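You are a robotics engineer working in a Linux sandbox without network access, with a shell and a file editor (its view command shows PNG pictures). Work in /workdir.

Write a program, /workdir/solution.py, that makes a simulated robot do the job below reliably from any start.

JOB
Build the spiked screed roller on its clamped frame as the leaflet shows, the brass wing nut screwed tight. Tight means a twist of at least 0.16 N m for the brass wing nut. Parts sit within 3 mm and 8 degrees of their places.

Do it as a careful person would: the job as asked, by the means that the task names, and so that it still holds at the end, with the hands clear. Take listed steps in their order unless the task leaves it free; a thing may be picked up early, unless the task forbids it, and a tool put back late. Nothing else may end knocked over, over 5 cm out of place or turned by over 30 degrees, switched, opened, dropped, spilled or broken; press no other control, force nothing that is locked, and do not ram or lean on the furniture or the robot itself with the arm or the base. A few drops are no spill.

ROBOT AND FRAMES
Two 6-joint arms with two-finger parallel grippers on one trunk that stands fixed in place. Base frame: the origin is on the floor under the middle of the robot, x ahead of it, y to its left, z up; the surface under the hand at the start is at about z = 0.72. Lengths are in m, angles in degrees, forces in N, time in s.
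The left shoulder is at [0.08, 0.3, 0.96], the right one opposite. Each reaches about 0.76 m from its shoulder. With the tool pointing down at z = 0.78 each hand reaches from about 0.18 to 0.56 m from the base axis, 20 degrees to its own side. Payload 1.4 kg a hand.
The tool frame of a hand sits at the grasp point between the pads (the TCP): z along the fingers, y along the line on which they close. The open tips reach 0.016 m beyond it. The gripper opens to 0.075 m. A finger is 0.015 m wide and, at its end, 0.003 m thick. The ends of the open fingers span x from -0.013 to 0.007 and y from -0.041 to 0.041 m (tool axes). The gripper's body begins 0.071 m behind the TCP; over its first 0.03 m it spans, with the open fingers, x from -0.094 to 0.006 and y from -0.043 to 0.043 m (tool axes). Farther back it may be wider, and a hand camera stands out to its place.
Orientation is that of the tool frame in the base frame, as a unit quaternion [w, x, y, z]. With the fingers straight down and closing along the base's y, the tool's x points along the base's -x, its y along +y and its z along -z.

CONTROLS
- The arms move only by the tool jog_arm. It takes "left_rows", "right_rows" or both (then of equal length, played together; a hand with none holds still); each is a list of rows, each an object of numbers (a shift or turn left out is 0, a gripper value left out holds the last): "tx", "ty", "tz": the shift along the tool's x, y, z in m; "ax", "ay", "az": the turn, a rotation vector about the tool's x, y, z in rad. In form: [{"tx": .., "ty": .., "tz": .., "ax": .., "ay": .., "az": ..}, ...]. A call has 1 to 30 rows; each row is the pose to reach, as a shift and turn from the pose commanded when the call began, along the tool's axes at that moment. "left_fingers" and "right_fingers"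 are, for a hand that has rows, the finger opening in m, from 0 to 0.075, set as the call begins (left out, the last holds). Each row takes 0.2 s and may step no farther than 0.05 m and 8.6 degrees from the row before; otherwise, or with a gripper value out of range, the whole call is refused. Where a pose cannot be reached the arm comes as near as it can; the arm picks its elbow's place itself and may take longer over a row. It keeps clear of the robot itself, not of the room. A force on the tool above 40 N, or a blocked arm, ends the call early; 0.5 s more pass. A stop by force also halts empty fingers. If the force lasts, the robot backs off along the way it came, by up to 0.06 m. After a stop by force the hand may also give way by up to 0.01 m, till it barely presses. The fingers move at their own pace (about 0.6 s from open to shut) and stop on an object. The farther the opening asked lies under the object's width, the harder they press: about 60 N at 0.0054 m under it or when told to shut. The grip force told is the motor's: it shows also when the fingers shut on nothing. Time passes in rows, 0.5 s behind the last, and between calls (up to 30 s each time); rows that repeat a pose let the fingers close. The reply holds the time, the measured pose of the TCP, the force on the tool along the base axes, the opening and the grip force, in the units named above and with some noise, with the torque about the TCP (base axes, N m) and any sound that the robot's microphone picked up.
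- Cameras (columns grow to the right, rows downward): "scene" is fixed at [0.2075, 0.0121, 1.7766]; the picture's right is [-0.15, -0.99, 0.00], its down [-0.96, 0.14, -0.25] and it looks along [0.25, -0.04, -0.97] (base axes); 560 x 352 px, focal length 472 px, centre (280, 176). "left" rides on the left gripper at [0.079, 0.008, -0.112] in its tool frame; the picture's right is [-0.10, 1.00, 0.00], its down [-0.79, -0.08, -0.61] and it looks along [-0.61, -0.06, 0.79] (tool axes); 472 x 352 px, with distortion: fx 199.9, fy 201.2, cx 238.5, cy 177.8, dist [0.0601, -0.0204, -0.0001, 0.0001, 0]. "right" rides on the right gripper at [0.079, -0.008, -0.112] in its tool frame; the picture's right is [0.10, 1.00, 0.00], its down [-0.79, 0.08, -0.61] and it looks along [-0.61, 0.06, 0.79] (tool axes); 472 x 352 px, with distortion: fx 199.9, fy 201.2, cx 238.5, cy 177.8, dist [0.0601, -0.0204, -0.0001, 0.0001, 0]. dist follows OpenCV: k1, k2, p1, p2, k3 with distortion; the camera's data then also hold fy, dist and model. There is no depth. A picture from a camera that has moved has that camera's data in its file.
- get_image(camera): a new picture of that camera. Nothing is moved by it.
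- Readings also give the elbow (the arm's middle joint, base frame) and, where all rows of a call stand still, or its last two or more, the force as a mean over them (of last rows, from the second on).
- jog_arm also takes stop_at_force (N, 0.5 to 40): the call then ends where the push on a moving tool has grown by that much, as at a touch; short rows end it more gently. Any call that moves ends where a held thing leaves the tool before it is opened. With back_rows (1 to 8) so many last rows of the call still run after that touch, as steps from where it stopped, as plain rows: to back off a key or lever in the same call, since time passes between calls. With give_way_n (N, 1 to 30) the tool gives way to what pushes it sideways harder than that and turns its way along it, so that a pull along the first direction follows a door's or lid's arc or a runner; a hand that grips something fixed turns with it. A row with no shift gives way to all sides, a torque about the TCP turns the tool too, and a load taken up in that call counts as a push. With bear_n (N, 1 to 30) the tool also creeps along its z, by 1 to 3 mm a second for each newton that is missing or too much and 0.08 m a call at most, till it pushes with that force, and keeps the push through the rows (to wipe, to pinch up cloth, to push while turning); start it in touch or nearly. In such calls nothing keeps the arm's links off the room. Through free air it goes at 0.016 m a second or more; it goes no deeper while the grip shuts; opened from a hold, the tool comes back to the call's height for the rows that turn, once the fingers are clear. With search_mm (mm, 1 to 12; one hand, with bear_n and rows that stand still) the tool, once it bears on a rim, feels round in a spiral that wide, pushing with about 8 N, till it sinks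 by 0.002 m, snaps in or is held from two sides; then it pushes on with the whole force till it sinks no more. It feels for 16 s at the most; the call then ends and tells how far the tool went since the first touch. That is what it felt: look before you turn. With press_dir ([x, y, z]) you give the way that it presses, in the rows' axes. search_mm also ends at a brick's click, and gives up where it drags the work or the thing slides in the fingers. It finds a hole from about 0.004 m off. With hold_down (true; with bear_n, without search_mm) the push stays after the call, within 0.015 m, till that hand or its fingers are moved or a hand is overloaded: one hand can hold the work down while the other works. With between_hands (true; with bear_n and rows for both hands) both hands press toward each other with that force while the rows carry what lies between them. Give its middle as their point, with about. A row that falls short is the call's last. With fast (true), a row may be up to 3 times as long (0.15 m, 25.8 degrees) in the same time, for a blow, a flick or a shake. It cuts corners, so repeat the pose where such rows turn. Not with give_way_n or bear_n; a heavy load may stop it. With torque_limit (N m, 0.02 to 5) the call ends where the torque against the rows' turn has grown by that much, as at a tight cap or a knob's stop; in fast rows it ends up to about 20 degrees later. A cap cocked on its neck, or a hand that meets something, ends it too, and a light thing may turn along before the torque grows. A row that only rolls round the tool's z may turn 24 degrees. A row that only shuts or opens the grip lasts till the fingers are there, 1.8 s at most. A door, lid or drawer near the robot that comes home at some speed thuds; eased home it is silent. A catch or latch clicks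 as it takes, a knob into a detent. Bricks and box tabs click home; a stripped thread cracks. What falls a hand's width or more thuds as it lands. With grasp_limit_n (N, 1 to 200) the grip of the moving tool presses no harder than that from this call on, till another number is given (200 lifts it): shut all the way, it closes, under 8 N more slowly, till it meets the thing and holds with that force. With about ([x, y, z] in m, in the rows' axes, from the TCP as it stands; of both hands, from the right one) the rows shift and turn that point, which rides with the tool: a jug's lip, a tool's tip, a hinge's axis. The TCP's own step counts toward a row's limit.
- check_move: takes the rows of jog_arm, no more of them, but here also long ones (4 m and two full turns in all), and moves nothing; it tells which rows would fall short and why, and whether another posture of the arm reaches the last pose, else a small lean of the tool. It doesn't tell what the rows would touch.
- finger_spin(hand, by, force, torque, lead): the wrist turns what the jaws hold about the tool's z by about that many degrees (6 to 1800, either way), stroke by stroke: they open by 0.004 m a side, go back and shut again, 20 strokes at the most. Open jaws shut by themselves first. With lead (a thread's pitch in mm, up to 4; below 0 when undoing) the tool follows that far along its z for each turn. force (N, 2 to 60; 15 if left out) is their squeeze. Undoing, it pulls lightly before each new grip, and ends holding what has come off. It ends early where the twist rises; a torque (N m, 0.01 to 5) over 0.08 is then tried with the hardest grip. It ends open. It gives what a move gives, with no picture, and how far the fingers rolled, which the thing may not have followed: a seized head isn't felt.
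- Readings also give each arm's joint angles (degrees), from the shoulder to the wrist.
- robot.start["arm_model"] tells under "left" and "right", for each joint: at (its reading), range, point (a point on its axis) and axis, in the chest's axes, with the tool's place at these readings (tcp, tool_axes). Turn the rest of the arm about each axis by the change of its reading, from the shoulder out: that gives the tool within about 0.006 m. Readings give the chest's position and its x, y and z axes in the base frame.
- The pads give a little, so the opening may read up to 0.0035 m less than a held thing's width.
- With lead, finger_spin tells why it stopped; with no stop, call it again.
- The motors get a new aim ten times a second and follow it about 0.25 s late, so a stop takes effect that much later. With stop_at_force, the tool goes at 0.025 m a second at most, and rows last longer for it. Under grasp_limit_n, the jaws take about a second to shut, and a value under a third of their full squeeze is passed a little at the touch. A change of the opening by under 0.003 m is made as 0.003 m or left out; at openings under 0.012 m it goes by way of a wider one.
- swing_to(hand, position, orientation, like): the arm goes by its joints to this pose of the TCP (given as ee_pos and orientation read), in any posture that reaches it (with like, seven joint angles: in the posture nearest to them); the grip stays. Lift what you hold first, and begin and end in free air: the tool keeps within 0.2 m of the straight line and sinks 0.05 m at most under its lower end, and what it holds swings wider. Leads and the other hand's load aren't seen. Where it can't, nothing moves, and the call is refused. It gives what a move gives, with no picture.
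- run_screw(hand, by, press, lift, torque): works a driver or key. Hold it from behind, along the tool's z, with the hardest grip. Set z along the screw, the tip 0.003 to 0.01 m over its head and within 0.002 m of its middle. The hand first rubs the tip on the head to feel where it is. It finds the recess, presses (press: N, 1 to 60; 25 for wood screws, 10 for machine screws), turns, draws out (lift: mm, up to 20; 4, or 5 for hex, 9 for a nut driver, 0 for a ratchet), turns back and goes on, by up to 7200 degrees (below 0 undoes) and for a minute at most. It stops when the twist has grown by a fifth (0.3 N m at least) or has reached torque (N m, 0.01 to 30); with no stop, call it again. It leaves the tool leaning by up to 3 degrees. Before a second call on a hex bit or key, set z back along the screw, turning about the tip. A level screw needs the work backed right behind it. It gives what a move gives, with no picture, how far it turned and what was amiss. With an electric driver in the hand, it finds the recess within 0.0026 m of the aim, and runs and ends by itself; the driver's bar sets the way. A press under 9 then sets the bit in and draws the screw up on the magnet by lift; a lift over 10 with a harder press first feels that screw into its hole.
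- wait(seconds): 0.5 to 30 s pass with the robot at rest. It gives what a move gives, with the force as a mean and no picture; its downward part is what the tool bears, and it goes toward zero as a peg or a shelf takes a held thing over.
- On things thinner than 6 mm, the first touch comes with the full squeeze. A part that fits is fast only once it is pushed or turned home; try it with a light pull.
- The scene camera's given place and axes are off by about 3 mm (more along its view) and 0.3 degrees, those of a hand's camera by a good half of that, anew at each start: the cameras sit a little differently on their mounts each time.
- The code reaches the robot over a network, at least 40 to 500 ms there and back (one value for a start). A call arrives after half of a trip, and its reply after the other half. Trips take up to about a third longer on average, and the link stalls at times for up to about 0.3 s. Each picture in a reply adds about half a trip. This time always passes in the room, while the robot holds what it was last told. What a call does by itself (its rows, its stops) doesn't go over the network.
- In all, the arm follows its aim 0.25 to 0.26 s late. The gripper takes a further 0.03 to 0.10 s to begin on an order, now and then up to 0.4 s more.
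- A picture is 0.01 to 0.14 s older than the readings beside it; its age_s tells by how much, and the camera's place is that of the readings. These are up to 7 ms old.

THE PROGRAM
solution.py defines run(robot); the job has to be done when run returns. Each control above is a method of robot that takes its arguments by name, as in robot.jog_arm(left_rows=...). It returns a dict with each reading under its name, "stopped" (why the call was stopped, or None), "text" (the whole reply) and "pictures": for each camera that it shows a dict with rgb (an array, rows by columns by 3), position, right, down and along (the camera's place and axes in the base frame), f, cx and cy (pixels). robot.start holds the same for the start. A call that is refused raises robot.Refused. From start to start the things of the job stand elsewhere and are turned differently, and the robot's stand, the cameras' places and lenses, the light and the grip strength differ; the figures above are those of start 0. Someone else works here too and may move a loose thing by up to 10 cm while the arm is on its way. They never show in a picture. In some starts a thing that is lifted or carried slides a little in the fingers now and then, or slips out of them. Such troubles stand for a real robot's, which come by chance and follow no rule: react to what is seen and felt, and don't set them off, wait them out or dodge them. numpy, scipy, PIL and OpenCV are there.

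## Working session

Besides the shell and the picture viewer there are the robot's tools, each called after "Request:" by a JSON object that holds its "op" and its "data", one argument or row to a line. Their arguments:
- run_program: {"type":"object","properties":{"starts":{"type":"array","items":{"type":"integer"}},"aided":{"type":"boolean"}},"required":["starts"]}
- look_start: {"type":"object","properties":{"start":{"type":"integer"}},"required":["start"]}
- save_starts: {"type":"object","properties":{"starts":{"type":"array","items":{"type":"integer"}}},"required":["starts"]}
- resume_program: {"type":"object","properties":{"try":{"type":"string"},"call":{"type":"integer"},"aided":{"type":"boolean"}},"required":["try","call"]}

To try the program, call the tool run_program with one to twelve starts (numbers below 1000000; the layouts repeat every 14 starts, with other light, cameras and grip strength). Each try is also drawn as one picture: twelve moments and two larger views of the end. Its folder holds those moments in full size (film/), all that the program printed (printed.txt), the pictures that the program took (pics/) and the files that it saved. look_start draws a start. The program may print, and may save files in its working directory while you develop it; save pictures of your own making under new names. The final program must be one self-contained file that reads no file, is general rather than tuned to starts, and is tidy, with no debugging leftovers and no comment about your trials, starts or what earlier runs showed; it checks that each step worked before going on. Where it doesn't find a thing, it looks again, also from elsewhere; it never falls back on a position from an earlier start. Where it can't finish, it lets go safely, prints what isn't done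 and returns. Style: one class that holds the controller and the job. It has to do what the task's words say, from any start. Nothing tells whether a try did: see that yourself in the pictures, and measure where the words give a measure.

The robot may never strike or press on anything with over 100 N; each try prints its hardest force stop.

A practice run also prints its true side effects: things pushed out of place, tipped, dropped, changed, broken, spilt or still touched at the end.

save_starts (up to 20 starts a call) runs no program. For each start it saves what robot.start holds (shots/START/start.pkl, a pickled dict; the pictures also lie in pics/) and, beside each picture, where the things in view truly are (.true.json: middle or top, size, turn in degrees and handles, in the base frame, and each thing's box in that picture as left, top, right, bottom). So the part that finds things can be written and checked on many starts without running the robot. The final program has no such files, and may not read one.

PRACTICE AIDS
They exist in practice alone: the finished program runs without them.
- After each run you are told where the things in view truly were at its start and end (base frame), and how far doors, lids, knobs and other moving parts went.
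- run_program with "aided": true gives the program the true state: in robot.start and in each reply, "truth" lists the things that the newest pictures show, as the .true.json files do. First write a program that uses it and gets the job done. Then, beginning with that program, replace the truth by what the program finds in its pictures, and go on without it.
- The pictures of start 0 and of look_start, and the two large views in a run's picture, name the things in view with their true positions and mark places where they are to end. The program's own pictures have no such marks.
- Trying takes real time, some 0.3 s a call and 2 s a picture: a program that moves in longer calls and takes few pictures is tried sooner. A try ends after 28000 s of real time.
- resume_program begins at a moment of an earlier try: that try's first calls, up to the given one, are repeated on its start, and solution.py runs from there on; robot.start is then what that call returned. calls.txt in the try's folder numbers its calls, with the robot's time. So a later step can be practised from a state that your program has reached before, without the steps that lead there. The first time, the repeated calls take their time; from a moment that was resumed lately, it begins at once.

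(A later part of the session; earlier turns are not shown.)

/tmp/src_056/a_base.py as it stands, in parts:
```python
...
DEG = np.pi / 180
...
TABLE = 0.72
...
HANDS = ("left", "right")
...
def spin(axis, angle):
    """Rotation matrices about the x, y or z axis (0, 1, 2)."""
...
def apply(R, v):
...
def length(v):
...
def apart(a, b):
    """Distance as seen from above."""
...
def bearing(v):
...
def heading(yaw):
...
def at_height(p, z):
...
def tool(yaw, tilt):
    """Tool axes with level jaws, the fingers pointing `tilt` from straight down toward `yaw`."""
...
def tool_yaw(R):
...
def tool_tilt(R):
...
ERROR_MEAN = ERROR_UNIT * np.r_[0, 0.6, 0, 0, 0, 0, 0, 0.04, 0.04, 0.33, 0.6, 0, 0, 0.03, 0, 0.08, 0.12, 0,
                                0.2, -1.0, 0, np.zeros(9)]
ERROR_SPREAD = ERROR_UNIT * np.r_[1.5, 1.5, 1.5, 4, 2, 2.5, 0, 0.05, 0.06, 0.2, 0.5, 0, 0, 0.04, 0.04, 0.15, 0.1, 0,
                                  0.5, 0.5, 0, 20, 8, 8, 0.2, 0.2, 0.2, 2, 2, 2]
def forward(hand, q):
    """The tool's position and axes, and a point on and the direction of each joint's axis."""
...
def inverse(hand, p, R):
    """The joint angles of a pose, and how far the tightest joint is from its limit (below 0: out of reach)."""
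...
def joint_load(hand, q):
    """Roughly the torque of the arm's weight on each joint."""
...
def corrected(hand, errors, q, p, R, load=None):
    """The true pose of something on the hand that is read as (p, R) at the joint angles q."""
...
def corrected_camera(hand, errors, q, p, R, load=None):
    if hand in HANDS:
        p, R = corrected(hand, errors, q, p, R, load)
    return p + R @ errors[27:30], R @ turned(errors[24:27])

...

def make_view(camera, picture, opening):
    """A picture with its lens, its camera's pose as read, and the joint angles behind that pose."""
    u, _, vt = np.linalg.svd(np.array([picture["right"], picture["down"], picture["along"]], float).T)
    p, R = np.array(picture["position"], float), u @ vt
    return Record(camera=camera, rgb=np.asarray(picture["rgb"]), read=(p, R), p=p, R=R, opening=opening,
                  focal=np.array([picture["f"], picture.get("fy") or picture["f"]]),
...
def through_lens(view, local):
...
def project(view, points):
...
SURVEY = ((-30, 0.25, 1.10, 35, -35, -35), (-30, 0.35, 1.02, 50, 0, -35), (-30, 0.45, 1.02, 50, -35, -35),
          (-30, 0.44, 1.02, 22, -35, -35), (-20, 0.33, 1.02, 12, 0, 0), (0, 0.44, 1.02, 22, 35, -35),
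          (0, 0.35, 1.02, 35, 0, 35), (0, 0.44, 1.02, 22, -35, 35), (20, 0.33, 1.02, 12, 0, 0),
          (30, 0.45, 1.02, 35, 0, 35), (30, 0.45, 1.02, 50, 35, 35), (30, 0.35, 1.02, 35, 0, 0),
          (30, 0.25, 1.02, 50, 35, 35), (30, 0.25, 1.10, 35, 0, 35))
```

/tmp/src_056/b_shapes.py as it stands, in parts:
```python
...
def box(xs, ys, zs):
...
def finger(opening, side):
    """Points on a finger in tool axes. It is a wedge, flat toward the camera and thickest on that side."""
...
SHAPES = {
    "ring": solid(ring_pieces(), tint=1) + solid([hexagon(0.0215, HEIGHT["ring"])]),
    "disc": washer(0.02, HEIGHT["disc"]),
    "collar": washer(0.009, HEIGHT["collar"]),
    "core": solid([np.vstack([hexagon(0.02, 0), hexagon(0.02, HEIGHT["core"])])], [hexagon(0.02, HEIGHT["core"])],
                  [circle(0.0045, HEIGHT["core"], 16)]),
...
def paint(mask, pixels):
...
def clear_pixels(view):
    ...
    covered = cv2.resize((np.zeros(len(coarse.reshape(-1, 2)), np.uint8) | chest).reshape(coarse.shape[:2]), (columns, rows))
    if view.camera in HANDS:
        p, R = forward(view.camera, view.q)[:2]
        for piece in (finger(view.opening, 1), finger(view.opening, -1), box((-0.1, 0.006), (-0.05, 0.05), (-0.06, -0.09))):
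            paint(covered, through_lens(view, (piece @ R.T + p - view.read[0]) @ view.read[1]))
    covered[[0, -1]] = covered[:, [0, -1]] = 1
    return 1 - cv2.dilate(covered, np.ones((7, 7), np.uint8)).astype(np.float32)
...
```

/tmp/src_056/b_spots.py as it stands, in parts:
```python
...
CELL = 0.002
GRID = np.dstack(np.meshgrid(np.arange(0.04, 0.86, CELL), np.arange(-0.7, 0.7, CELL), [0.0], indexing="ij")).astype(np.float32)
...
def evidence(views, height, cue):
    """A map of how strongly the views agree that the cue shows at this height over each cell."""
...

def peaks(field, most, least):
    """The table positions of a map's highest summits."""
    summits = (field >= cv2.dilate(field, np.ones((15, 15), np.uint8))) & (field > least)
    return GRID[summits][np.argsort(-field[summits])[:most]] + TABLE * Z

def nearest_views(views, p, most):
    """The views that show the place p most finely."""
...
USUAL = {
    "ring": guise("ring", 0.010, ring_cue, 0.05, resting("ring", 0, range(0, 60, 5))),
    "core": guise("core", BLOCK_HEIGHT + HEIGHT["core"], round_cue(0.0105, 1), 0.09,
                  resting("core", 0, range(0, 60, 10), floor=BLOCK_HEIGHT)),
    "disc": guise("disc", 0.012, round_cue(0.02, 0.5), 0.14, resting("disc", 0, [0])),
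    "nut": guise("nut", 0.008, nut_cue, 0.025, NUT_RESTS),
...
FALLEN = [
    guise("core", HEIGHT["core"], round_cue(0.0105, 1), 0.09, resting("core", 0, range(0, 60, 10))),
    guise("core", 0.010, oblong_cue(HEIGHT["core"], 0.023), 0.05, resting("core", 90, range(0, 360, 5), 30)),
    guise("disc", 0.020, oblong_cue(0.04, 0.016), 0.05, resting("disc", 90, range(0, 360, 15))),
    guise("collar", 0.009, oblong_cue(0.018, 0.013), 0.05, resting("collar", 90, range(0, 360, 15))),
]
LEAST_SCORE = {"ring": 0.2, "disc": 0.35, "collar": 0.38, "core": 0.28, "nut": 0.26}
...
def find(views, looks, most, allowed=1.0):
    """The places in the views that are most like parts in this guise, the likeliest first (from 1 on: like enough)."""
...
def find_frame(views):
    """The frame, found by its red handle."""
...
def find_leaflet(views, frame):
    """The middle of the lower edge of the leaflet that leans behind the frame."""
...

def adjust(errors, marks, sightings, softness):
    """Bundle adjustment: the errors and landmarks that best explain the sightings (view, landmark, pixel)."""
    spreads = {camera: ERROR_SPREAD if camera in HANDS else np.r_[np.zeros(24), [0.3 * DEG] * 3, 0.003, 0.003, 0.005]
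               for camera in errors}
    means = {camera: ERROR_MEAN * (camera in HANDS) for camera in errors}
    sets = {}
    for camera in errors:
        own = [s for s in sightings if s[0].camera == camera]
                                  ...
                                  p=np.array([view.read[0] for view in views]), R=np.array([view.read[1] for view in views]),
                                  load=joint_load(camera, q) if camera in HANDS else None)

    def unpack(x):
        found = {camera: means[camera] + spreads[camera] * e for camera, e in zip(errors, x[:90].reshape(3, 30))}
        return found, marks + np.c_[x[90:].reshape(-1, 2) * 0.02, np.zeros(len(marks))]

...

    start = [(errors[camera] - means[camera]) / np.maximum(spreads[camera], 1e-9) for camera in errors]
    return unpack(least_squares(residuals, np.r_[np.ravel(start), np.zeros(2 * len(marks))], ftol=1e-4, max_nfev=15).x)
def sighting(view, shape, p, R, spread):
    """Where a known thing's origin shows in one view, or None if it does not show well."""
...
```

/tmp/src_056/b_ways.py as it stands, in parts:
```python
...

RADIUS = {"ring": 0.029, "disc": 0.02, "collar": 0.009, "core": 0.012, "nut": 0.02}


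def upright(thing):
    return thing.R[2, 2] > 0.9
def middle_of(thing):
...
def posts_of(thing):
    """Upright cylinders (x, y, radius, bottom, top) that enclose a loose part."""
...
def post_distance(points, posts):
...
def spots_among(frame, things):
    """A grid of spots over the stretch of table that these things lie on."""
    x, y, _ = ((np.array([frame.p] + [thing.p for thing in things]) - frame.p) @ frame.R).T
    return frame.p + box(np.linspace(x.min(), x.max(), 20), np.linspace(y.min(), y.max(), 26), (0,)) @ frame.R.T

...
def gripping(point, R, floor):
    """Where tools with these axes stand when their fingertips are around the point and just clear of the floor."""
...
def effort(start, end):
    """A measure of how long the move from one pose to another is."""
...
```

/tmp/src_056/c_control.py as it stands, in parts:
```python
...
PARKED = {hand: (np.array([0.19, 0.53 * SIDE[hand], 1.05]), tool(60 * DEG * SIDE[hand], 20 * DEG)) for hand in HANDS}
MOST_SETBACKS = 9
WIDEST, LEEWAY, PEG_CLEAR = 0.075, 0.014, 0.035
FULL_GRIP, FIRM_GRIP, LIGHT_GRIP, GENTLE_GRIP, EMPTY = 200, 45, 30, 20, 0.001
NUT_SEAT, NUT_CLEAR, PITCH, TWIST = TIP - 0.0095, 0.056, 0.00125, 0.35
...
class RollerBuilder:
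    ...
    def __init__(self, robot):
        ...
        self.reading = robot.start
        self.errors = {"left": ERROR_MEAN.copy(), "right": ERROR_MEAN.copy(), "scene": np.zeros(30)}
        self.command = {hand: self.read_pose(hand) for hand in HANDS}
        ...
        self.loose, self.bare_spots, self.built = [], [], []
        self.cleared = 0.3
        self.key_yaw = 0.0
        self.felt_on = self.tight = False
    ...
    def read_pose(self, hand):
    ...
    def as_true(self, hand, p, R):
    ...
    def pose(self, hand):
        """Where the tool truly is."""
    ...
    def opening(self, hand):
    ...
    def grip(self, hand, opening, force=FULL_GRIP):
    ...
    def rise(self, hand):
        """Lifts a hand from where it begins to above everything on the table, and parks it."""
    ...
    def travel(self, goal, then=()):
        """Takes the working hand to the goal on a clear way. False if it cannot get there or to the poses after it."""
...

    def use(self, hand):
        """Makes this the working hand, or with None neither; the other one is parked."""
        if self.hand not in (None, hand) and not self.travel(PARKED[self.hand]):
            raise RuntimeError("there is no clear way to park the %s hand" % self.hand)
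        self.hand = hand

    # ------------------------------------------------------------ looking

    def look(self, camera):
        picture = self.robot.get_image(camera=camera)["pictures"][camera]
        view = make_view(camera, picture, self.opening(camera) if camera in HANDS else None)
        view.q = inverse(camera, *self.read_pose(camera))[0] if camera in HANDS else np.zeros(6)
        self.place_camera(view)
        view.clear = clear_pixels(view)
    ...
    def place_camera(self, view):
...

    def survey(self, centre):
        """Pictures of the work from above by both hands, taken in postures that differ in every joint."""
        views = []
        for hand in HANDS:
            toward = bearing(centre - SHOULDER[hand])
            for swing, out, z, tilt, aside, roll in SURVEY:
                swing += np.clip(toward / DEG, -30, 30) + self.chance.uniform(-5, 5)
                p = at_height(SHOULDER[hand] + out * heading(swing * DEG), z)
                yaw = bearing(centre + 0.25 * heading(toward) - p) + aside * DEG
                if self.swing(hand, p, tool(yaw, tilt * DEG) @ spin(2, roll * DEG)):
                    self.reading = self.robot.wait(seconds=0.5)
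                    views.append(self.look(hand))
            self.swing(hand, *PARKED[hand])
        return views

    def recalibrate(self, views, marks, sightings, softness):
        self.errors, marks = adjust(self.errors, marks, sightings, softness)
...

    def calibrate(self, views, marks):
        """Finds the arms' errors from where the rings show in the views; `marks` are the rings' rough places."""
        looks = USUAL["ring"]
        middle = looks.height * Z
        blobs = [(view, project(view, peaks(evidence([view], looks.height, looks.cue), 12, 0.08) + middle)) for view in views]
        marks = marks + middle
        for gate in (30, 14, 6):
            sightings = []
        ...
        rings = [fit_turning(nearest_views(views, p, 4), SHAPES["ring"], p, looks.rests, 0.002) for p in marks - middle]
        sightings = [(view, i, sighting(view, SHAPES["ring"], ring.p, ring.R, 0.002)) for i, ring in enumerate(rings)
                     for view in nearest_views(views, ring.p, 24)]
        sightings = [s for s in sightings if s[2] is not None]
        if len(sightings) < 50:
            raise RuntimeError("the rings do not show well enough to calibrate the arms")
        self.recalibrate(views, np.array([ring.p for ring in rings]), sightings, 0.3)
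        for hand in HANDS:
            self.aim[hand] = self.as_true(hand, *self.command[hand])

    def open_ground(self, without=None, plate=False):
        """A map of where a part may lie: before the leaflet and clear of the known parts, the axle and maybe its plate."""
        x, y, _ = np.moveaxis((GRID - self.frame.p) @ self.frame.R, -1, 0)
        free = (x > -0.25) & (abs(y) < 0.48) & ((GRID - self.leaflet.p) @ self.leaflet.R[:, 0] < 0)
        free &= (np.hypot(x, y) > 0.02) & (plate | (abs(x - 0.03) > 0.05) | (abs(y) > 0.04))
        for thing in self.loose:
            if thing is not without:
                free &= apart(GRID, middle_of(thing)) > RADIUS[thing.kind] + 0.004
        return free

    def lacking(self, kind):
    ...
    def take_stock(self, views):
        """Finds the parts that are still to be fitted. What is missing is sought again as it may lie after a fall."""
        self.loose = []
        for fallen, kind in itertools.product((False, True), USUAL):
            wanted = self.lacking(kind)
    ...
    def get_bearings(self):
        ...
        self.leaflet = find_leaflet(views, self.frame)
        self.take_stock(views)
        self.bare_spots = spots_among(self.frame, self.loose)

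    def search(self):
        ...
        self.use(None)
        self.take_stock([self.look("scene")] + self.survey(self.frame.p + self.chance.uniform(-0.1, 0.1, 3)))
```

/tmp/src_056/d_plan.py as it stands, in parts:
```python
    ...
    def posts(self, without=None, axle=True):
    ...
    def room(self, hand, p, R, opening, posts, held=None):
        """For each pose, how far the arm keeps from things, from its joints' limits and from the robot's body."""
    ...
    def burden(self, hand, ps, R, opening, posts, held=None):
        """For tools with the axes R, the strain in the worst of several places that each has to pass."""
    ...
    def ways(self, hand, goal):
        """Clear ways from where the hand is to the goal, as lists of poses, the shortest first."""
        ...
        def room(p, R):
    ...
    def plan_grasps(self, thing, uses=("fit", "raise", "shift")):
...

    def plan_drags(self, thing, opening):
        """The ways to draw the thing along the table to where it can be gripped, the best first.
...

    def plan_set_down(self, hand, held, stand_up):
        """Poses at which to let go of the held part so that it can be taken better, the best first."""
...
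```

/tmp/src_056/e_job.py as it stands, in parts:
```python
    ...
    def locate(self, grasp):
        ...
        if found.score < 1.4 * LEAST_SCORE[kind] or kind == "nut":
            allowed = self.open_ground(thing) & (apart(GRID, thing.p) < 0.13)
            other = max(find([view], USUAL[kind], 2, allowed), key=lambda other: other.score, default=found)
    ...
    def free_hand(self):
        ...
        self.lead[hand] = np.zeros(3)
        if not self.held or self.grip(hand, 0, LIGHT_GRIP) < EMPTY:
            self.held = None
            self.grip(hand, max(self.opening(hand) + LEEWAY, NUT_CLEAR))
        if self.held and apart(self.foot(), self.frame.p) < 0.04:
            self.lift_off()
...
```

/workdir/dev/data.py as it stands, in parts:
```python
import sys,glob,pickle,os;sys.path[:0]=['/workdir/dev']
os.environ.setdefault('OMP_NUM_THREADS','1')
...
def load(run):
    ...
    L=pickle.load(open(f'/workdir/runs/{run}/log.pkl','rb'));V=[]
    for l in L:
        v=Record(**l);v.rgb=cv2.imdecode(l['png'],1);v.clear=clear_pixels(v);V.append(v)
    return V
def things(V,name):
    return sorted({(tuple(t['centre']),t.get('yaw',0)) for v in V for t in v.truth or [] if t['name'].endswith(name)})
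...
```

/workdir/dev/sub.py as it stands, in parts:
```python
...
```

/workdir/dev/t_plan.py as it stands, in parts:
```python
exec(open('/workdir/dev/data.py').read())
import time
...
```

```bash
cd /workdir; cp -r src /tmp/src_057; cat > /tmp/e.py <<'E'
import sys;sys.path.insert(0,'/workdir/dev')
from sub import sub
sub('src/a_base.py','''    if hand in HANDS:
        p, R = corrected(hand, errors, q, p, R, load)
    return p + R''','''    p, R = corrected(hand, errors, q, p, R, load)
    return p + R''')
sub('src/a_base.py','''def make_view(camera, picture, opening):
    """A picture with its lens, its camera's pose as read, and the joint angles behind that pose."""''','''def make_view(camera, picture, q, opening):
    """A hand camera's picture with its lens, its pose as read, and the joint angles behind that pose."""''')
sub('src/a_base.py','read=(p, R), p=p, R=R, opening=opening,','read=(p, R), p=p, R=R, q=q, opening=opening,')
sub('src/b_shapes.py','''    if view.camera in HANDS:
        p, R = forward(view.camera, view.q)[:2]
        for piece in (finger(view.opening, 1), finger(view.opening, -1), box((-0.1, 0.006), (-0.05, 0.05), (-0.06, -0.09))):
            paint(covered, through_lens(view, (piece @ R.T + p - view.read[0]) @ view.read[1]))
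''','''    p, R = forward(view.camera, view.q)[:2]
    for piece in (finger(view.opening, 1), finger(view.opening, -1), box((-0.1, 0.006), (-0.05, 0.05), (-0.06, -0.09))):
        paint(covered, through_lens(view, (piece @ R.T + p - view.read[0]) @ view.read[1]))
''')
sub('src/b_spots.py','''def peaks(field, most, least):
    """The table positions of a map's highest summits."""
    summits = (field >= cv2.dilate(field, np.ones((15, 15), np.uint8))) & (field > least)
''','''def peaks(field, most, least, spacing=0.015):
    """The table positions of a map's highest summits."""
    summits = (field >= cv2.dilate(field, np.ones((int(2 * spacing / CELL) | 1,) * 2, np.uint8))) & (field > least)
''')
sub('src/b_spots.py','''def adjust(errors, marks, sightings, softness):
    """Bundle adjustment: the errors and landmarks that best explain the sightings (view, landmark, pixel)."""
    spreads = {camera: ERROR_SPREAD if camera in HANDS else np.r_[np.zeros(24), [0.3 * DEG] * 3, 0.003, 0.003, 0.005]
               for camera in errors}
    means = {camera: ERROR_MEAN * (camera in HANDS) for camera in errors}
    sets = {}
''','''def rough_rings(views):
    """About where the rings lie, from views whose cameras may be some degrees off."""
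    field = cv2.GaussianBlur(evidence(views, USUAL["ring"].height, ring_cue), (0, 0), 0.012 / CELL)
    best = peaks(field, 5, 0.1, 0.04)
    if len(best) < 3:
        raise RuntimeError("the rings are not in sight")
    return peaks(field * (apart(GRID, np.median(best, 0)) < 0.4), 8, 0.4 * field.max(), 0.04)


def adjust(errors, marks, sightings, softness):
    """Bundle adjustment: the errors and landmarks that best explain the sightings (view, landmark, pixel)."""
    sets = {}
''')
sub('src/b_spots.py','''                                  load=joint_load(camera, q) if camera in HANDS else None)''','''                                  load=joint_load(camera, q))''')
sub('src/b_spots.py','''        found = {camera: means[camera] + spreads[camera] * e for camera, e in zip(errors, x[:90].reshape(3, 30))}
        return found, marks + np.c_[x[90:].reshape(-1, 2) * 0.02, np.zeros(len(marks))]''','''        found = dict(zip(errors, ERROR_MEAN + ERROR_SPREAD * x[:60].reshape(2, 30)))
        return found, marks + np.c_[x[60:].reshape(-1, 2) * 0.05, np.zeros(len(marks))]''')
sub('src/b_spots.py','''    start = [(errors[camera] - means[camera]) / np.maximum(spreads[camera], 1e-9) for camera in errors]''','''    start = [(errors[camera] - ERROR_MEAN) / np.maximum(ERROR_SPREAD, 1e-9) for camera in errors]''')
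sub('src/c_control.py','''{"left": ERROR_MEAN.copy(), "right": ERROR_MEAN.copy(), "scene": np.zeros(30)}''','dict.fromkeys(HANDS, ERROR_MEAN)')
sub('src/c_control.py','''    def look(self, camera):
        picture = self.robot.get_image(camera=camera)["pictures"][camera]
        view = make_view(camera, picture, self.opening(camera) if camera in HANDS else None)
        view.q = inverse(camera, *self.read_pose(camera))[0] if camera in HANDS else np.zeros(6)
''','''    def look(self, hand):
        picture = self.robot.get_image(camera=hand)["pictures"][hand]
        view = make_view(hand, picture, inverse(hand, *self.read_pose(hand))[0], self.opening(hand))
''')
sub('src/c_control.py','def survey(self, centre):','def survey(self, centre, postures=SURVEY):')
sub('src/c_control.py','roll in SURVEY:','roll in postures:')
sub('src/c_control.py','''    def calibrate(self, views, marks):
        """Finds the arms' errors from where the rings show in the views; `marks` are the rings' rough places."""
        looks = USUAL["ring"]
        middle = looks.height * Z
        blobs = [(view, project(view, peaks(evidence([view], looks.height, looks.cue), 12, 0.08) + middle)) for view in views]
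        marks = marks + middle
''','''    def calibrate(self, views):
        """Finds the arms' errors from where the rings show in the views."""
        looks = USUAL["ring"]
        middle = looks.height * Z
        blobs = [(view, project(view, peaks(evidence([view], looks.height, looks.cue), 12, 0.08) + middle)) for view in views]
        marks = rough_rings(views) + middle
''')
sub('src/c_control.py','''        sightings = [(view, i, sighting(view, SHAPES["ring"], ring.p, ring.R, 0.002)) for i, ring in enumerate(rings)
                     for view in nearest_views(views, ring.p, 24)]
        sightings = [s for s in sightings if s[2] is not None]
        if len(sightings) < 50:
            raise RuntimeError("the rings do not show well enough to calibrate the arms")
        self.recalibrate(views, np.array([ring.p for ring in rings]), sightings, 0.3)
        for hand in HANDS:
            self.aim[hand] = self.as_true(hand, *self.command[hand])
''','''        sightings = [(view, i, sighting(view, SHAPES["ring"], ring.p, ring.R, 0.002)) for i, ring in enumerate(rings)
                     for view in nearest_views(views, ring.p, 32) if ring.score > LEAST_SCORE["ring"]]
        sightings = [s for s in sightings if s[2] is not None]
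        marks = self.recalibrate(views, np.array([ring.p for ring in rings]), sightings, 0.3)
        for hand in HANDS:
            self.aim[hand] = self.as_true(hand, *self.command[hand])
            if sum(view.camera == hand and length(project(view, marks[i]) - pixel) < 0.6 for view, i, pixel in sightings) < 25:
                raise RuntimeError("the rings do not show well enough to calibrate the %s arm" % hand)
''')
sub('src/c_control.py','''        for hand in HANDS:
            self.rise(hand)
        views = [self.look("scene")]
        marks = np.array([ring.p for ring in find(views, USUAL["ring"], 14)[:8]])
        if len(marks) < 4:
            raise RuntimeError("the rings are not in sight")
        views += self.survey(marks.mean(0))
        self.calibrate(views, marks)
        self.frame = find_frame(views)
        if self.frame.score < 0.2:
            raise RuntimeError("the frame is not in sight")
        self.leaflet = find_leaflet(views, self.frame)
''','''        for hand in HANDS:
            if self.aim[hand][0][2] < 1.0:
                self.rise(hand)
        views = self.survey(STRAIGHT_AHEAD, SURVEY[::3])
        views += self.survey(rough_rings(views).mean(0))
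        self.calibrate(views)
        frame = find_frame(views)
        if frame.score < 0.2:
            raise RuntimeError("the frame is not in sight")
        self.frame, self.leaflet = frame, find_leaflet(views, frame)
''')
sub('src/c_control.py','self.take_stock([self.look("scene")] + self.survey(','self.take_stock(self.survey(')
sub('src/c_control.py','MOST_SETBACKS = 9\n','STRAIGHT_AHEAD = np.array([0.45, 0, TABLE])\nMOST_SETBACKS = 9\n')
sub('dev/data.py','''    return V
def things''','''    return V
def things''')
sub('dev/data.py','''    for l in L:
        v=Record''','''    for l in L:
        if l['camera']=='scene': continue
        v=Record''')
sub('dev/data.py',''', "scene": np.zeros(30)}''','}')
E
python /tmp/e.py; grep -n scene src/*.py
cat > dev/t_cal.py <<'E'
exec(open('/workdir/dev/data.py').read())
import time
NAME = dict(ring='spike ring', disc='end disc', collar='steel collar', core='six-sided core', nut='brass wing nut')
for run in sys.argv[1:]:
    t0=time.time();V=load(run);b=offline(V);b.command=dict(PARKED)
    T=np.array([c for c,_ in things(V,'spike ring')])
    _adj=adjust
    def adjust(errors,marks,sightings,softness):
        e,m=_adj(errors,marks,sightings,softness);global LAST;LAST=e,m,sightings;return e,m
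    try: b.calibrate(V)
    except RuntimeError as x: print(x)
    adjust=_adj;e,m,S=LAST;out=[]
    for h in HANDS:
        r=np.array([length(project(v,m[i])-px) for v,i,px in S if v.camera==h]);out.append('%s %d/%d med %.2f'%(h[0],(r<.6).sum(),len(r),np.median(r)))
    d=np.array([(x-T[apart(T,x).argmin()])[:2] for x in m])*1000;off=np.median(d,0)
    b.frame=find_frame(V);b.leaflet=find_leaflet(V,b.frame);b.take_stock(V);b.bare_spots=spots_among(b.frame,b.loose)
    def err(t):
        C=np.array([c for c,_ in things(V,NAME[t.kind])]);return apart(C*1000+np.r_[off,0],middle_of(t)*1000).min()
    print(run,*out,'off',off.round(),'dev',length(d-off).round().astype(int),'frame %.2f'%b.frame.score,(b.frame.p[:2]*1000-off).round(),'leaf',((b.leaflet.p-b.frame.p)@b.frame.R*1000)[:2].round(),'n',len(b.loose),'ring>%.1f'%min(t.likeness for t in b.loose if t.kind=='ring'),' '.join('%s %.1f/%.0f'%(t.kind[:3],t.likeness,err(t)) for t in b.loose if t.kind!='ring'),'%.0fs'%(time.time()-t0),flush=True)
    pickle.dump(vars(b),open(f'/tmp/world_{run}.pkl','wb'))
E
(python dev/t_cal.py sv_0 sv_2 sv_4 sv_6 sv_8 sv_10 sv_12 sv_102 sv_106 sv_27 > /tmp/o0 2>&1 & python dev/t_cal.py sv_1 sv_3 sv_5 sv_7 sv_9 sv_11 sv_13 sv_101 sv_105 sv_24 > /tmp/o1 2>&1; wait); cat /tmp/o0 /tmp/o1
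```

```text
sv_0 l 74/79 med 0.23 r 82/87 med 0.23 off [-12.   1.] dev [2 2 1 0 1 2 2 2] frame 0.38 [459. -48.] leaf [250.  71.] n 13 ring>3.9 cor 5.7/3 dis 3.1/2 dis 2.5/4 nut 3.5/4 col 2.6/4 34s
sv_2 l 61/67 med 0.24 r 83/86 med 0.23 off [-3. -1.] dev [1 1 1 1 2 1 2 3] frame 0.39 [458.  52.] leaf [239. -67.] n 13 ring>3.4 cor 3.4/2 dis 2.8/2 dis 2.3/2 nut 3.9/3 col 3.9/2 29s
sv_4 l 66/67 med 0.19 r 68/80 med 0.30 off [-0. -3.] dev [0 0 1 1 1 2 2 1] frame 0.39 [459. 102.] leaf [270.  33.] n 13 ring>2.4 cor 4.0/3 dis 3.2/1 dis 3.0/1 nut 7.2/1 col 3.5/3 29s
sv_6 l 68/71 med 0.22 r 85/86 med 0.27 off [ 4. -0.] dev [1 1 1 1 1 1 1 1] frame 0.42 [458.  52.] leaf [ 262. -150.] n 13 ring>3.3 cor 2.7/3 dis 3.3/1 dis 2.9/3 nut 3.0/2 col 5.3/2 33s
sv_8 l 74/79 med 0.25 r 48/52 med 0.22 off [ 4. -2.] dev [1 0 1 0 1 1 1 2] frame 0.40 [ 408. -250.] leaf [270.   6.] n 13 ring>2.5 cor 2.4/2 dis 1.9/2 dis 1.0/4 nut 4.4/1 col 2.0/2 30s
sv_10 l 65/69 med 0.23 r 73/81 med 0.31 off [ 8. -4.] dev [1 2 1 2 2 1 3 1] frame 0.39 [457.   2.] leaf [246. -60.] n 13 ring>4.0 cor 3.8/3 dis 3.7/3 dis 3.1/1 nut 6.2/2 col 3.8/1 33s
sv_12 l 66/75 med 0.29 r 72/78 med 0.27 off [-5. -3.] dev [3 2 2 1 2 1 2 2] frame 0.43 [ 395. -109.] leaf [266. -40.] n 13 ring>4.3 cor 2.6/4 dis 2.9/3 dis 2.2/3 nut 6.8/3 col 1.5/3 33s
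sv_102 l 38/42 med 0.29 r 43/50 med 0.33 off [ 1. -2.] dev [1 0 0 2 1 2 2 1] frame 0.37 [457. 101.] leaf [277.  38.] n 13 ring>3.4 cor 2.8/2 dis 2.9/1 dis 2.6/1 nut 7.4/1 col 4.2/0 32s
sv_106 l 64/69 med 0.19 r 43/44 med 0.18 off [ 5. -2.] dev [1 0 1 1 0 1 1 1] frame 0.40 [ 408. -250.] leaf [272.   6.] n 13 ring>2.4 cor 2.3/2 dis 1.4/1 nut 3.1/1 col 1.4/2 dis 1.5/605 34s
sv_27 l 79/86 med 0.23 r 77/84 med 0.22 off [-8.  3.] dev [1 1 0 1 1 2 1 1] frame 0.39 [510.   2.] leaf [238.  80.] n 13 ring>3.5 cor 4.0/3 dis 3.4/3 dis 3.1/4 nut 5.6/3 col 5.6/3 28s
sv_1 l 60/61 med 0.22 r 73/76 med 0.23 off [-0. -1.] dev [0 2 1 1 1 0 2] frame 0.38 [408. -99.] leaf [251. -52.] n 13 ring>3.7 cor 5.8/2 dis 2.8/3 dis 2.5/2 nut 5.4/2 col 4.8/2 33s
sv_3 l 68/72 med 0.21 r 62/65 med 0.22 off [-4. -4.] dev [1 1 2 1 1 1 2 2] frame 0.39 [408. -99.] leaf [273.  72.] n 13 ring>2.8 cor 6.2/2 dis 2.5/1 dis 1.4/1 nut 5.1/1 col 3.4/1 28s
sv_5 l 66/67 med 0.24 r 66/74 med 0.28 off [ 0. -2.] dev [1 1 2 2 1 1 1 1] frame 0.41 [458. -99.] leaf [266.  22.] n 13 ring>2.5 cor 5.2/2 dis 3.8/3 dis 3.4/1 nut 7.7/1 col 4.5/2 29s
sv_7 l 58/63 med 0.27 r 69/74 med 0.26 off [-4. -5.] dev [3 2 3 4 1 2 2] frame 0.38 [457. -48.] leaf [243. -74.] n 13 ring>3.0 cor 4.7/3 dis 3.1/3 dis 1.7/3 nut 4.2/3 col 2.3/3 29s
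sv_9 l 47/50 med 0.18 r 71/74 med 0.29 off [ 1. -2.] dev [2 1 1 1 2 2 1 2] frame 0.41 [457. 101.] leaf [267. -58.] n 13 ring>4.0 cor 4.9/3 dis 3.2/3 dis 2.1/4 nut 7.1/3 col 4.4/2 28s
sv_11 l 54/62 med 0.27 r 71/76 med 0.28 off [-3.  6.] dev [2 2 1 1 1 2 4 2] frame 0.39 [ 410. -100.] leaf [259.  22.] n 13 ring>3.5 cor 4.6/4 dis 3.0/5 dis 2.5/7 nut 6.3/4 col 4.4/6 34s
sv_13 l 73/78 med 0.27 r 83/92 med 0.29 off [-9.  2.] dev [1 1 1 0 0 2 1 1] frame 0.37 [510.   1.] leaf [237.  76.] n 13 ring>3.6 cor 3.1/3 dis 3.3/4 dis 3.3/4 nut 4.1/4 col 4.0/3 33s
sv_101 l 54/57 med 0.23 r 57/61 med 0.25 off [-3. -3.] dev [3 1 1 2 1 1 1 2] frame 0.38 [ 407. -100.] leaf [276.  75.] n 13 ring>3.7 cor 6.2/1 dis 3.1/1 dis 2.6/1 nut 6.7/1 col 6.4/2 30s
sv_105 l 53/63 med 0.31 r 62/69 med 0.24 off [-4. -4.] dev [2 2 2 3 2 1 2] frame 0.41 [458. -49.] leaf [243. -74.] n 13 ring>3.3 cor 3.8/3 dis 2.9/2 dis 2.3/2 nut 3.7/2 col 3.0/4 31s
sv_24 l 60/64 med 0.23 r 60/66 med 0.26 off [10. -3.] dev [1 1 0 1 1 1 1 0] frame 0.37 [458.   1.] leaf [247. -57.] n 13 ring>4.0 cor 4.1/1 dis 3.2/0 dis 2.9/1 nut 5.1/0 col 4.4/0 27s
```

```bash
cd /workdir; cat > /tmp/t.py <<'E'
exec(open('/workdir/dev/data.py').read())
ims=[]
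for run in ('sv_106','sv_8'):
    V=load(run);b=offline(V);vars(b).update(pickle.load(open(f'/tmp/world_{run}.pkl','rb')))
    for v in V: b.place_camera(v)
    print([(c) for c,_ in things(V,'end disc')],things(V,'steel collar'))
    b.loose=[t for t in b.loose if t.kind in('ring','core')]
    for looks in (USUAL['disc'],FALLEN[2],USUAL['collar'],FALLEN[3]):
        F=find(V,looks,5,b.open_ground())
        print(run,looks.kind,[(((t.p-b.frame.p)@b.frame.R*1000)[:2].round().tolist(),round(t.score,2),round(float(t.likeness),2)) for t in F])
        if looks.kind=='disc':
          for t in F[:2]:
            for v in nearest_views(V,t.p,3): ims.append(draw(v,[(SHAPES['disc'],t.p,t.R)],size=45,zoom=4))
mont(ims,6,'v/a.png')
E
python /tmp/t.py
```

```text
[(0.312, -0.41, 0.726), (0.433, -0.522, 0.726)] [((0.512, -0.373, 0.725), -30.0)]
sv_106 disc [([-96.0, -159.0], np.float64(0.51), 1.44), ([96.0, 397.0], np.float64(0.25), 0.43), ([-46.0, 386.0], np.float64(0.21), 0.41), ([-114.0, 398.0], np.float64(0.23), 0.4), ([-115.0, 350.0], np.float64(0.17), 0.3)]
sv_106 disc [([93.0, 420.0], np.float64(0.27), 1.46), ([91.0, 458.0], np.float64(0.25), 1.28), ([22.0, 406.0], np.float64(0.2), 1.23), ([-48.0, 406.0], np.float64(0.21), 1.22), ([-114.0, 428.0], np.float64(0.17), 1.02)]
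sv_106 collar [([103.0, -122.0], np.float64(0.39), 1.41), ([165.0, 22.0], np.float64(0.26), 1.26), ([150.0, -431.0], np.float64(0.37), 1.06), ([161.0, 50.0], np.float64(0.2), 1.01), ([-94.0, -162.0], np.float64(0.27), 0.93)]
sv_106 collar [([33.0, 399.0], np.float64(0.31), 1.36), ([158.0, 52.0], np.float64(0.27), 1.29), ([165.0, 26.0], np.float64(0.24), 1.22), ([-107.0, 409.0], np.float64(0.28), 1.19), ([-92.0, -128.0], np.float64(0.17), 0.82)]
[(0.312, -0.41, 0.726), (0.433, -0.522, 0.726)] [((0.512, -0.373, 0.725), -30.0)]
sv_8 disc [([-97.0, -158.0], np.float64(0.56), 1.9), ([24.0, -269.0], np.float64(0.43), 1.04), ([101.0, 395.0], np.float64(0.29), 0.53), ([-39.0, 395.0], np.float64(0.26), 0.48), ([-112.0, 440.0], np.float64(0.26), 0.46)]
sv_8 disc [([83.0, 390.0], np.float64(0.23), 1.18), ([-7.0, 386.0], np.float64(0.19), 0.95), ([11.0, 360.0], np.float64(0.15), 0.79), ([3.0, 461.0], np.float64(0.13), 0.63), ([81.0, 458.0], np.float64(0.12), 0.58)]
sv_8 collar [([102.0, -122.0], np.float64(0.43), 1.97), ([161.0, 48.0], np.float64(0.27), 1.46), ([-96.0, -160.0], np.float64(0.34), 1.35), ([164.0, 22.0], np.float64(0.26), 1.33), ([176.0, -14.0], np.float64(0.2), 0.69)]
sv_8 collar [([-106.0, 435.0], np.float64(0.32), 1.58), ([156.0, 54.0], np.float64(0.27), 1.32), ([90.0, 382.0], np.float64(0.29), 1.29), ([165.0, 26.0], np.float64(0.23), 1.15), ([-100.0, -145.0], np.float64(0.22), 1.01)]
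```

View /workdir/v/a.png

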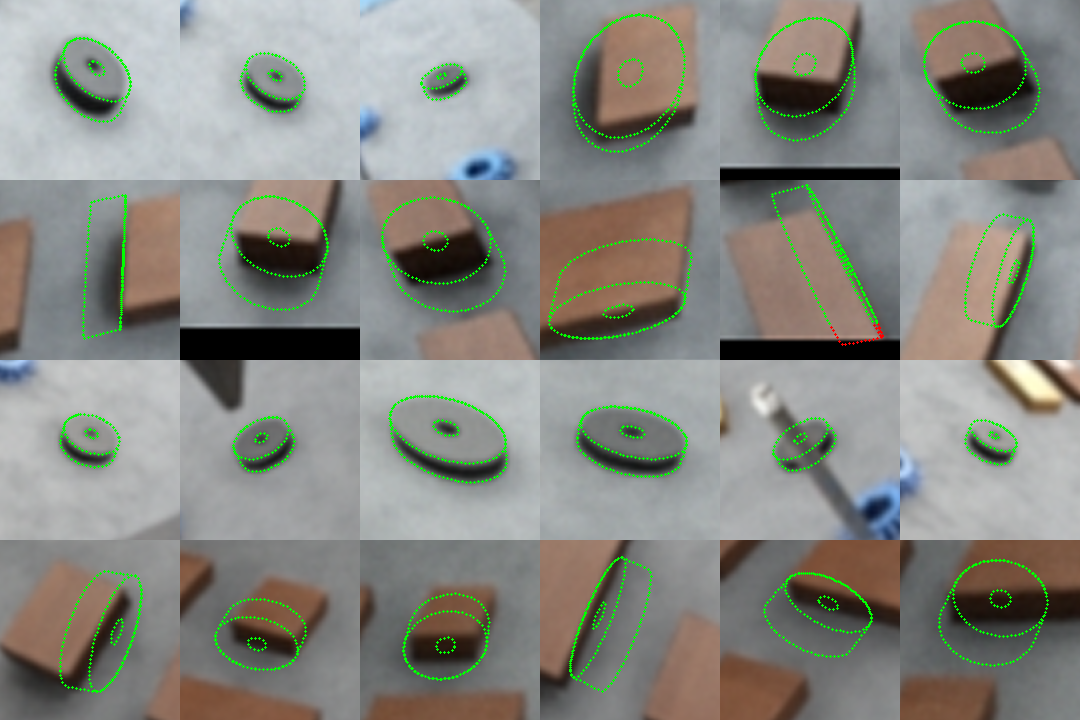

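```bash
cd /workdir; cat > /tmp/e.py <<'E'
import sys;sys.path.insert(0,'/workdir/dev')
from sub import sub
sub('src/c_control.py','''        """A map of where a part may lie: before the leaflet and clear of the known parts, the axle and maybe its plate."""''',
'''        """A map of where a part may lie: before the leaflet and clear of the known parts, the axle and maybe its plate.

        It is less likely far to the sides, where the things of other jobs are.
        """''')
sub('src/c_control.py','''RADIUS[thing.kind] + 0.004
        return free
''','''RADIUS[thing.kind] + 0.004
        return free * np.where(abs(y) < OWN_STRETCH + 0.03, 1, 0.55)
''')
sub('src/c_control.py','        self.cleared = 0.3\n','        self.cleared = OWN_STRETCH\n')
sub('src/c_control.py','''        self.loose = []
        for fallen''','''        self.loose, self.cleared = [], OWN_STRETCH
        for fallen''')
sub('src/c_control.py','''        self.take_stock(views)
        self.bare_spots''','''        self.take_stock(views + self.survey(frame.p - 0.1 * frame.R[:, 1], SURVEY[::3]))
        self.bare_spots''')
sub('src/b_ways.py','''    return frame.p + box(np.linspace(x.min(), x.max(), 20), np.linspace(y.min(), y.max(), 26), (0,)) @ frame.R.T''',
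'''    y = y.clip(0.03 - OWN_STRETCH, OWN_STRETCH - 0.03)
    return frame.p + box(np.linspace(x.min(), x.max(), 20), np.linspace(y.min(), y.max(), 26), (0,)) @ frame.R.T''')
sub('src/b_ways.py','''"nut": 0.02}

''','''"nut": 0.02}
OWN_STRETCH = 0.3  # to either side of the frame, the table holds only the things of this job

''')
sub('src/e_job.py','''allowed = self.open_ground(thing) & (apart''','''allowed = self.open_ground(thing) * (apart''')
sub('src/c_control.py','''        if self.hand not in (None, hand) and not self.travel(PARKED[self.hand]):
            raise RuntimeError("there is no clear way to park the %s hand" % self.hand)
        self.hand = hand
''','''        for _ in range(6):
            if self.hand in (None, hand) or self.travel(PARKED[self.hand]):
                self.hand = hand
                return
            self.sidestep()
        raise RuntimeError("there is no clear way to park the %s hand" % self.hand)
''')
sub('src/c_control.py','''    def use(self, hand):''','''    def sidestep(self):
        """Moves the working hand a little, to where it has more room."""
        p, R = self.aim[self.hand]
        steps = 0.02 * box((-1, 0, 1), (-1, 0, 1), (0, 1))[np.arange(18) != 8]
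        half, full = (self.room(self.hand, p + share * steps, np.broadcast_to(R, (len(steps), 3, 3)), self.opening(self.hand),
                                self.posts(), self.held) for share in (0.5, 1))
        ease = np.minimum.reduce([half.things + 0.005, full.things, full.body + 0.01, 0.2 * full.joints]) + 0.1 * steps[:, 2]
        self.shift(self.hand, steps[ease.argmax()])

    def use(self, hand):''')
sub('src/e_job.py','''        if not self.held or self.grip(hand, 0, LIGHT_GRIP) < EMPTY:
            self.held = None
            self.grip(hand, max(self.opening(hand) + LEEWAY, NUT_CLEAR))
''','''        if self.held and self.grip(hand, 0, LIGHT_GRIP) < EMPTY:
            self.held = None
        if not self.held and self.opening(hand) > EMPTY and self.reading[hand + "_grasp_force"] > 5:
            self.grip(hand, max(self.opening(hand) + LEEWAY, NUT_CLEAR))
''')
E
python /tmp/e.py; cat > /tmp/t.py <<'E'
exec(open('/workdir/dev/data.py').read())
b=state('057_start106',453);h=b.hand
b.reading={k+'_gripper_width':.075 for k in HANDS}
def shift(hand,by): b.aim[hand]=(b.aim[hand][0]+by,b.aim[hand][1]);print('step',by)
b.shift=shift
for _ in range(4):
    n=len(list(itertools.islice(b.ways(h,PARKED[h]),4)));print(n)
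    if n: break
    b.sidestep()
E
python /tmp/t.py; grep -nE "approach disc|DRAGGED|checkpoint" runs/057_start105/dev.txt | cut -c1-150 | sed -n 10,40p; ls runs/057_start105 | grep state; cat dev/tail2.py dev/tail1.py
```

```text
0
step [0.02 0.02 0.02]
4
72:[348 504s] checkpoint 8 cpu 82
80:[380 550s] checkpoint 9 cpu 82
88:[406 585s] checkpoint 10 cpu 83
89:[411 601s] approach disc right drag yaw 37 tilt 40 cost 17.1 [628.9 -78.1 720. ]
91:[422 617s] DRAGGED disc [ -2.2 -49.4   0. ] tilt 50 slant 0.5 [[-0.1, 0.4, -1.4], [-5.3, -48.1, -5.2]] [0.0, 0.0]
92:[425 621s] approach disc right fit yaw 20 tilt 40 cost 0.7 [ 624.5 -128.4  720. ]
94:[429 629s] approach disc right drag yaw 37 tilt 40 cost 14.8 [629.1 -79.9 720. ]
96:[439 644s] DRAGGED disc [ -2.4 -47.6   0. ] tilt 50 slant 0.5 [[1.2, -0.8, -2.0], [-6.1, -47.2, -8.5]] [0.0, 0.0]
97:[442 648s] approach disc right fit yaw 20 tilt 40 cost 0.5 [ 626.7 -131.5  720. ]
99:[445 652s] approach disc right fit yaw 80 tilt 50 cost 5.5 [629.3 -81.3 720. ]
102:[454 661s] approach disc right fit yaw 80 tilt 50 cost 4.6 [630.7 -83.1 720. ]
104:[458 671s] approach disc right drag yaw -40 tilt 0 cost 18.0 [632.9 -65.2 720. ]
106:[466 686s] DRAGGED disc [ 32.3 -62.3   0. ] tilt 50 slant 0.8 [[0.4, -0.7, -3.0], [29.2, -61.2, -7.3]] [0.0, 0.0]
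107:[469 691s] approach disc right fit yaw 20 tilt 35 cost 2.2 [ 665.4 -122.7  720. ]
109:[473 699s] approach disc right drag yaw -30 tilt 0 cost 17.0 [632.5 -64.9 720. ]
111:[480 714s] DRAGGED disc [ 13.4 -83.2   0. ] tilt 50 slant 0.8 [[0.1, -0.6, -3.1], [10.9, -82.9, -7.1]] [0.0, 0.0]
112:[483 718s] approach disc right fit yaw -10 tilt 30 cost 0.5 [ 647.6 -149.6  720. ]
114:[487 726s] approach disc right drag yaw -30 tilt 0 cost 16.5 [633.5 -66.2 720. ]
116:[495 740s] DRAGGED disc [ 12.5 -40.8   0. ] tilt 50 slant 0.8 [[0.0, -0.5, -3.2], [9.0, -38.4, -8.1]] [0.0, 0.0]
117:[498 744s] approach disc right fit yaw 50 tilt 50 cost 3.3 [ 645.6 -106.   720. ]
119:[502 754s] approach disc right drag yaw -30 tilt 0 cost 16.5 [632.6 -67.2 720. ]
121:[512 770s] DRAGGED disc [ 13.4 -60.4   0. ] tilt 50 slant 0.8 [[-0.8, -0.0, -3.1], [8.0, -58.5, -9.6]] [0.0, 0.0]
122:[515 774s] approach disc right fit yaw 10 tilt 30 cost 0.7 [ 648.3 -128.9  720. ]
125:[516 774s] checkpoint 10 cpu 112
132:[619 882s] approach disc right drag yaw 7 tilt 40 cost 19.1 [634.2 -69.2 720. ]
134:[628 899s] DRAGGED disc [  -7.5 -119.8    0. ] tilt 50 slant 0.5 [[-0.8, 0.9, -2.0], [-12.9, -118.3, -10.1]] [0.0, 0.0]
135:[631 911s] approach disc right fit yaw 70 tilt 40 cost 0.9 [ 625.5 -187.3  720. ]
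137:[635 919s] approach disc right drag yaw 11 tilt 26 cost 15.6 [633.2 -80.1 720. ]
139:[642 932s] DRAGGED disc [ 12.7 -67.9   0. ] tilt 35 slant 0.4 [[-1.6, 0.2, -3.2], [10.5, -63.6, -1.3]] [0.0, 0.0]
140:[645 942s] approach disc right fit yaw 10 tilt 30 cost 0.3 [ 646.6 -144.4  720. ]
142:[648 950s] approach disc right fit yaw -10 tilt 40 cost 1.3 [ 642.1 -133.3  720. ]
state_118.pkl
state_177.pkl
state_205.pkl
state_233.pkl
state_264.pkl
state_294.pkl
state_321.pkl
state_348.pkl
state_380.pkl
state_406.pkl
state_516.pkl
state_674.pkl
state_707.pkl
state_781.pkl
state_88.pkl
def run(robot):
    b = Dev(Spy(robot)); b.restore(STATE)
    try: b.build()
    except Exception: print(traceback.format_exc())
    b.dump(); print('END built', len(b.built), 'tight', b.tight, 'cpu %.0f' % time.process_time())
def run(robot):
    b = Dev(Spy(robot))
    try: b.build()
    except Exception: print(traceback.format_exc())
    b.dump(); print('END built', len(b.built), 'tight', b.tight, 'cpu %.0f' % time.process_time())
```

```bash
cd /workdir; cat > /tmp/e.py <<'E'
import sys,re;sys.path.insert(0,'/workdir/dev')
from sub import sub
s=open('src/d_plan.py').read()
a=s.index('    def plan_drags(');b=s.index('    def plan_set_down(')
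s=s[:a]+'''    def plan_drags(self, thing, manner):
        """The ways to move the thing along the table to where it can be gripped, the best first.

        "pinch": between the fingers; "hook": with a corner of the closed fingertips in its bore; "push": from beside it.
        With closed fingers the tool may be rolled onto its side, and is then low enough to reach under the handle.
        """
        drags, posts, middle = [], self.posts(thing), middle_of(thing)
        opening, rolls, price = {"pinch": (2 * RADIUS[thing.kind] + 0.008, (0,), 8), "hook": (0.0, (-45, 45), 11),
                                 "push": (0.0, (0, -45, 45, -90, 90), 11)}[manner]
        yaws, tilts, rolls = box(np.arange(0, 360, 10), (20, 35, 50, 62), rolls).T * DEG
        R = tool(yaws, tilts) @ spin(2, rolls)
        corner = apply(R, np.outer(0.0085 * np.sign(np.cos(rolls).round()) - 0.0035, X) - np.outer(0.003 * np.sign(rolls), Y) + 0.016 * Z)
        top = 2 * middle[2] - TABLE
        moves = self.chance.permutation(self.bare_spots - at_height(middle, TABLE))
        gaps = post_distance(at_height(middle, TABLE + 0.003) + moves[:, None] * np.linspace(0, 1, 8)[:, None], posts)
        free = gaps.min(1) >= np.minimum(gaps[:, 0], RADIUS[thing.kind] + 0.004)
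        for move, hand in itertools.product(moves[free & (abs(length(moves) - 0.075) < 0.04)][:16], HANDS):
            run_up = {"pinch": 0, "hook": 0.002, "push": RADIUS[thing.kind] + 0.014}[manner] * move / length(move)
            above = at_height(middle - run_up, top) - corner
            p = {"pinch": gripping(middle, R, TABLE), "hook": above, "push": above + (TABLE + 0.002 - top) * Z}[manner]
            ready, onward = above + 0.012 * Z, move + 0.4 * run_up
            view = ready + 0.06 * Z * np.cos(tilts)[:, None] - 0.07 * heading(yaws) * np.sin(tilts)[:, None]
            cost = self.burden(hand, [p, ready, (ready + view) / 2, view, p + onward / 2, p + onward, view + onward], R, opening, posts)
            if manner == "push" and np.isfinite(cost).any():
                cost[self.room(hand, p, R, opening, np.array(posts_of(thing))).things < 0.004] = np.inf
            i = (cost + effort(self.aim[hand], (p, R))).argmin()
            if np.isfinite(cost[i]):
                place, thing.p = thing.p, thing.p + move
                then = min((grasp.cost for grasp in self.plan_grasps(thing)), default=40)
                thing.p = place
                drags.append(Record(thing=thing, hand=hand, use=manner, opening=opening, R=R[i], p=p[i], ready=ready[i], view=view[i],
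                                    onward=onward, move=move, cost=price + cost[i] + 0.5 * then + 20 * length(move)))
        return sorted(drags, key=lambda drag: drag.cost)

'''+s[b:]
open('src/d_plan.py','w').write(s)
E
python /tmp/e.py; cat > /tmp/t.py <<'E'
exec(open('/workdir/dev/data.py').read())
import time
R=tool(.3,.8)@spin(2,np.array([-45,45,90])*DEG);C=box((-.012,.005),(-.003,.003),(.016,));print([C[(C@r[2]).argmin()] for r in R*1])
for run,n,kind in (('057_start105',406,'disc'),('057_start106',437,'nut'),('056_start40',None,'nut')):
    if n is None: run,n='055_start40',max(int(f.split('_')[-1][:-4]) for f in glob.glob('runs/055_start40/state_*'))
    b=state(run,n);t=[t for t in b.loose if t.kind==kind][0];b.bare_spots=spots_among(b.frame,[Record(p=p) for p in b.bare_spots])
    print(run,n,(middle_of(t)-b.frame.p)@b.frame.R*1000,[(g.use,g.hand,round(g.cost,1),round(tool_yaw(g.R)/DEG),round(tool_tilt(g.R)/DEG)) for g in b.plan_grasps(t)[:3]])
    for m in ('pinch','hook','push'):
        t0=time.time();D=b.plan_drags(t,m)
        print(' ',m,len(D),'%.0fs'%(time.time()-t0),[(g.hand[0],round(float(g.cost),1),'az %.0f tilt %.0f slant %.1f'%(bearing(g.R[:,2])/DEG,np.arccos(-g.R[2,2])/DEG,g.R[2,1]),(g.move[:2]*1000).round().tolist()) for g in D[:3]])
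E
python /tmp/t.py
```

```text
[array([0.01, 0.  , 0.02]), array([ 0.01, -0.  ,  0.02]), array([-0.01, -0.  ,  0.02])]
057_start105 406 [170.59 -31.14   6.  ] []
  pinch 0 0s []
  hook 4 1s [('r', 13.2, 'az 70 tilt 50 slant 0.5', [-2.0, -49.0]), ('r', 14.4, 'az 40 tilt 50 slant 0.5', [-41.0, -8.0]), ('r', 15.6, 'az 70 tilt 62 slant -0.6', [36.0, -90.0])]
  push 7 2s [('r', 18.4, 'az 60 tilt 50 slant 0.8', [-2.0, 74.0]), ('r', 18.7, 'az 70 tilt 50 slant 0.8', [-2.0, 94.0]), ('r', 33.8, 'az 40 tilt 50 slant 0.5', [36.0, 33.0])]
057_start106 437 [162.    35.62   8.  ] []
  pinch 0 0s []
  hook 30 3s [('r', 15.9, 'az -50 tilt 50 slant -0.5', [-82.0, 39.0]), ('l', 16.1, 'az -70 tilt 62 slant 0.6', [-82.0, 39.0]), ('r', 19.2, 'az -50 tilt 50 slant -0.5', [-45.0, 39.0])]
  push 0 3s []
055_start40 1787 [ 226.84 -110.42    7.98] []
  pinch 6 1s [('r', 18.1, 'az -20 tilt 35 slant 0.0', [7.0, 38.0]), ('r', 18.5, 'az 0 tilt 50 slant 0.0', [4.0, 66.0]), ('r', 19.1, 'az 10 tilt 50 slant 0.0', [-8.0, 53.0])]
  hook 16 2s [('r', 19.9, 'az -10 tilt 35 slant 0.4', [4.0, 66.0]), ('r', 20.1, 'az 30 tilt 35 slant -0.4', [7.0, 38.0]), ('r', 20.1, 'az 0 tilt 35 slant 0.4', [2.0, 94.0])]
  push 13 4s [('r', 22.1, 'az 30 tilt 50 slant 0.0', [17.0, 79.0]), ('r', 22.2, 'az 30 tilt 50 slant 0.0', [7.0, 38.0]), ('r', 22.4, 'az 0 tilt 50 slant 0.0', [32.0, 64.0])]
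```

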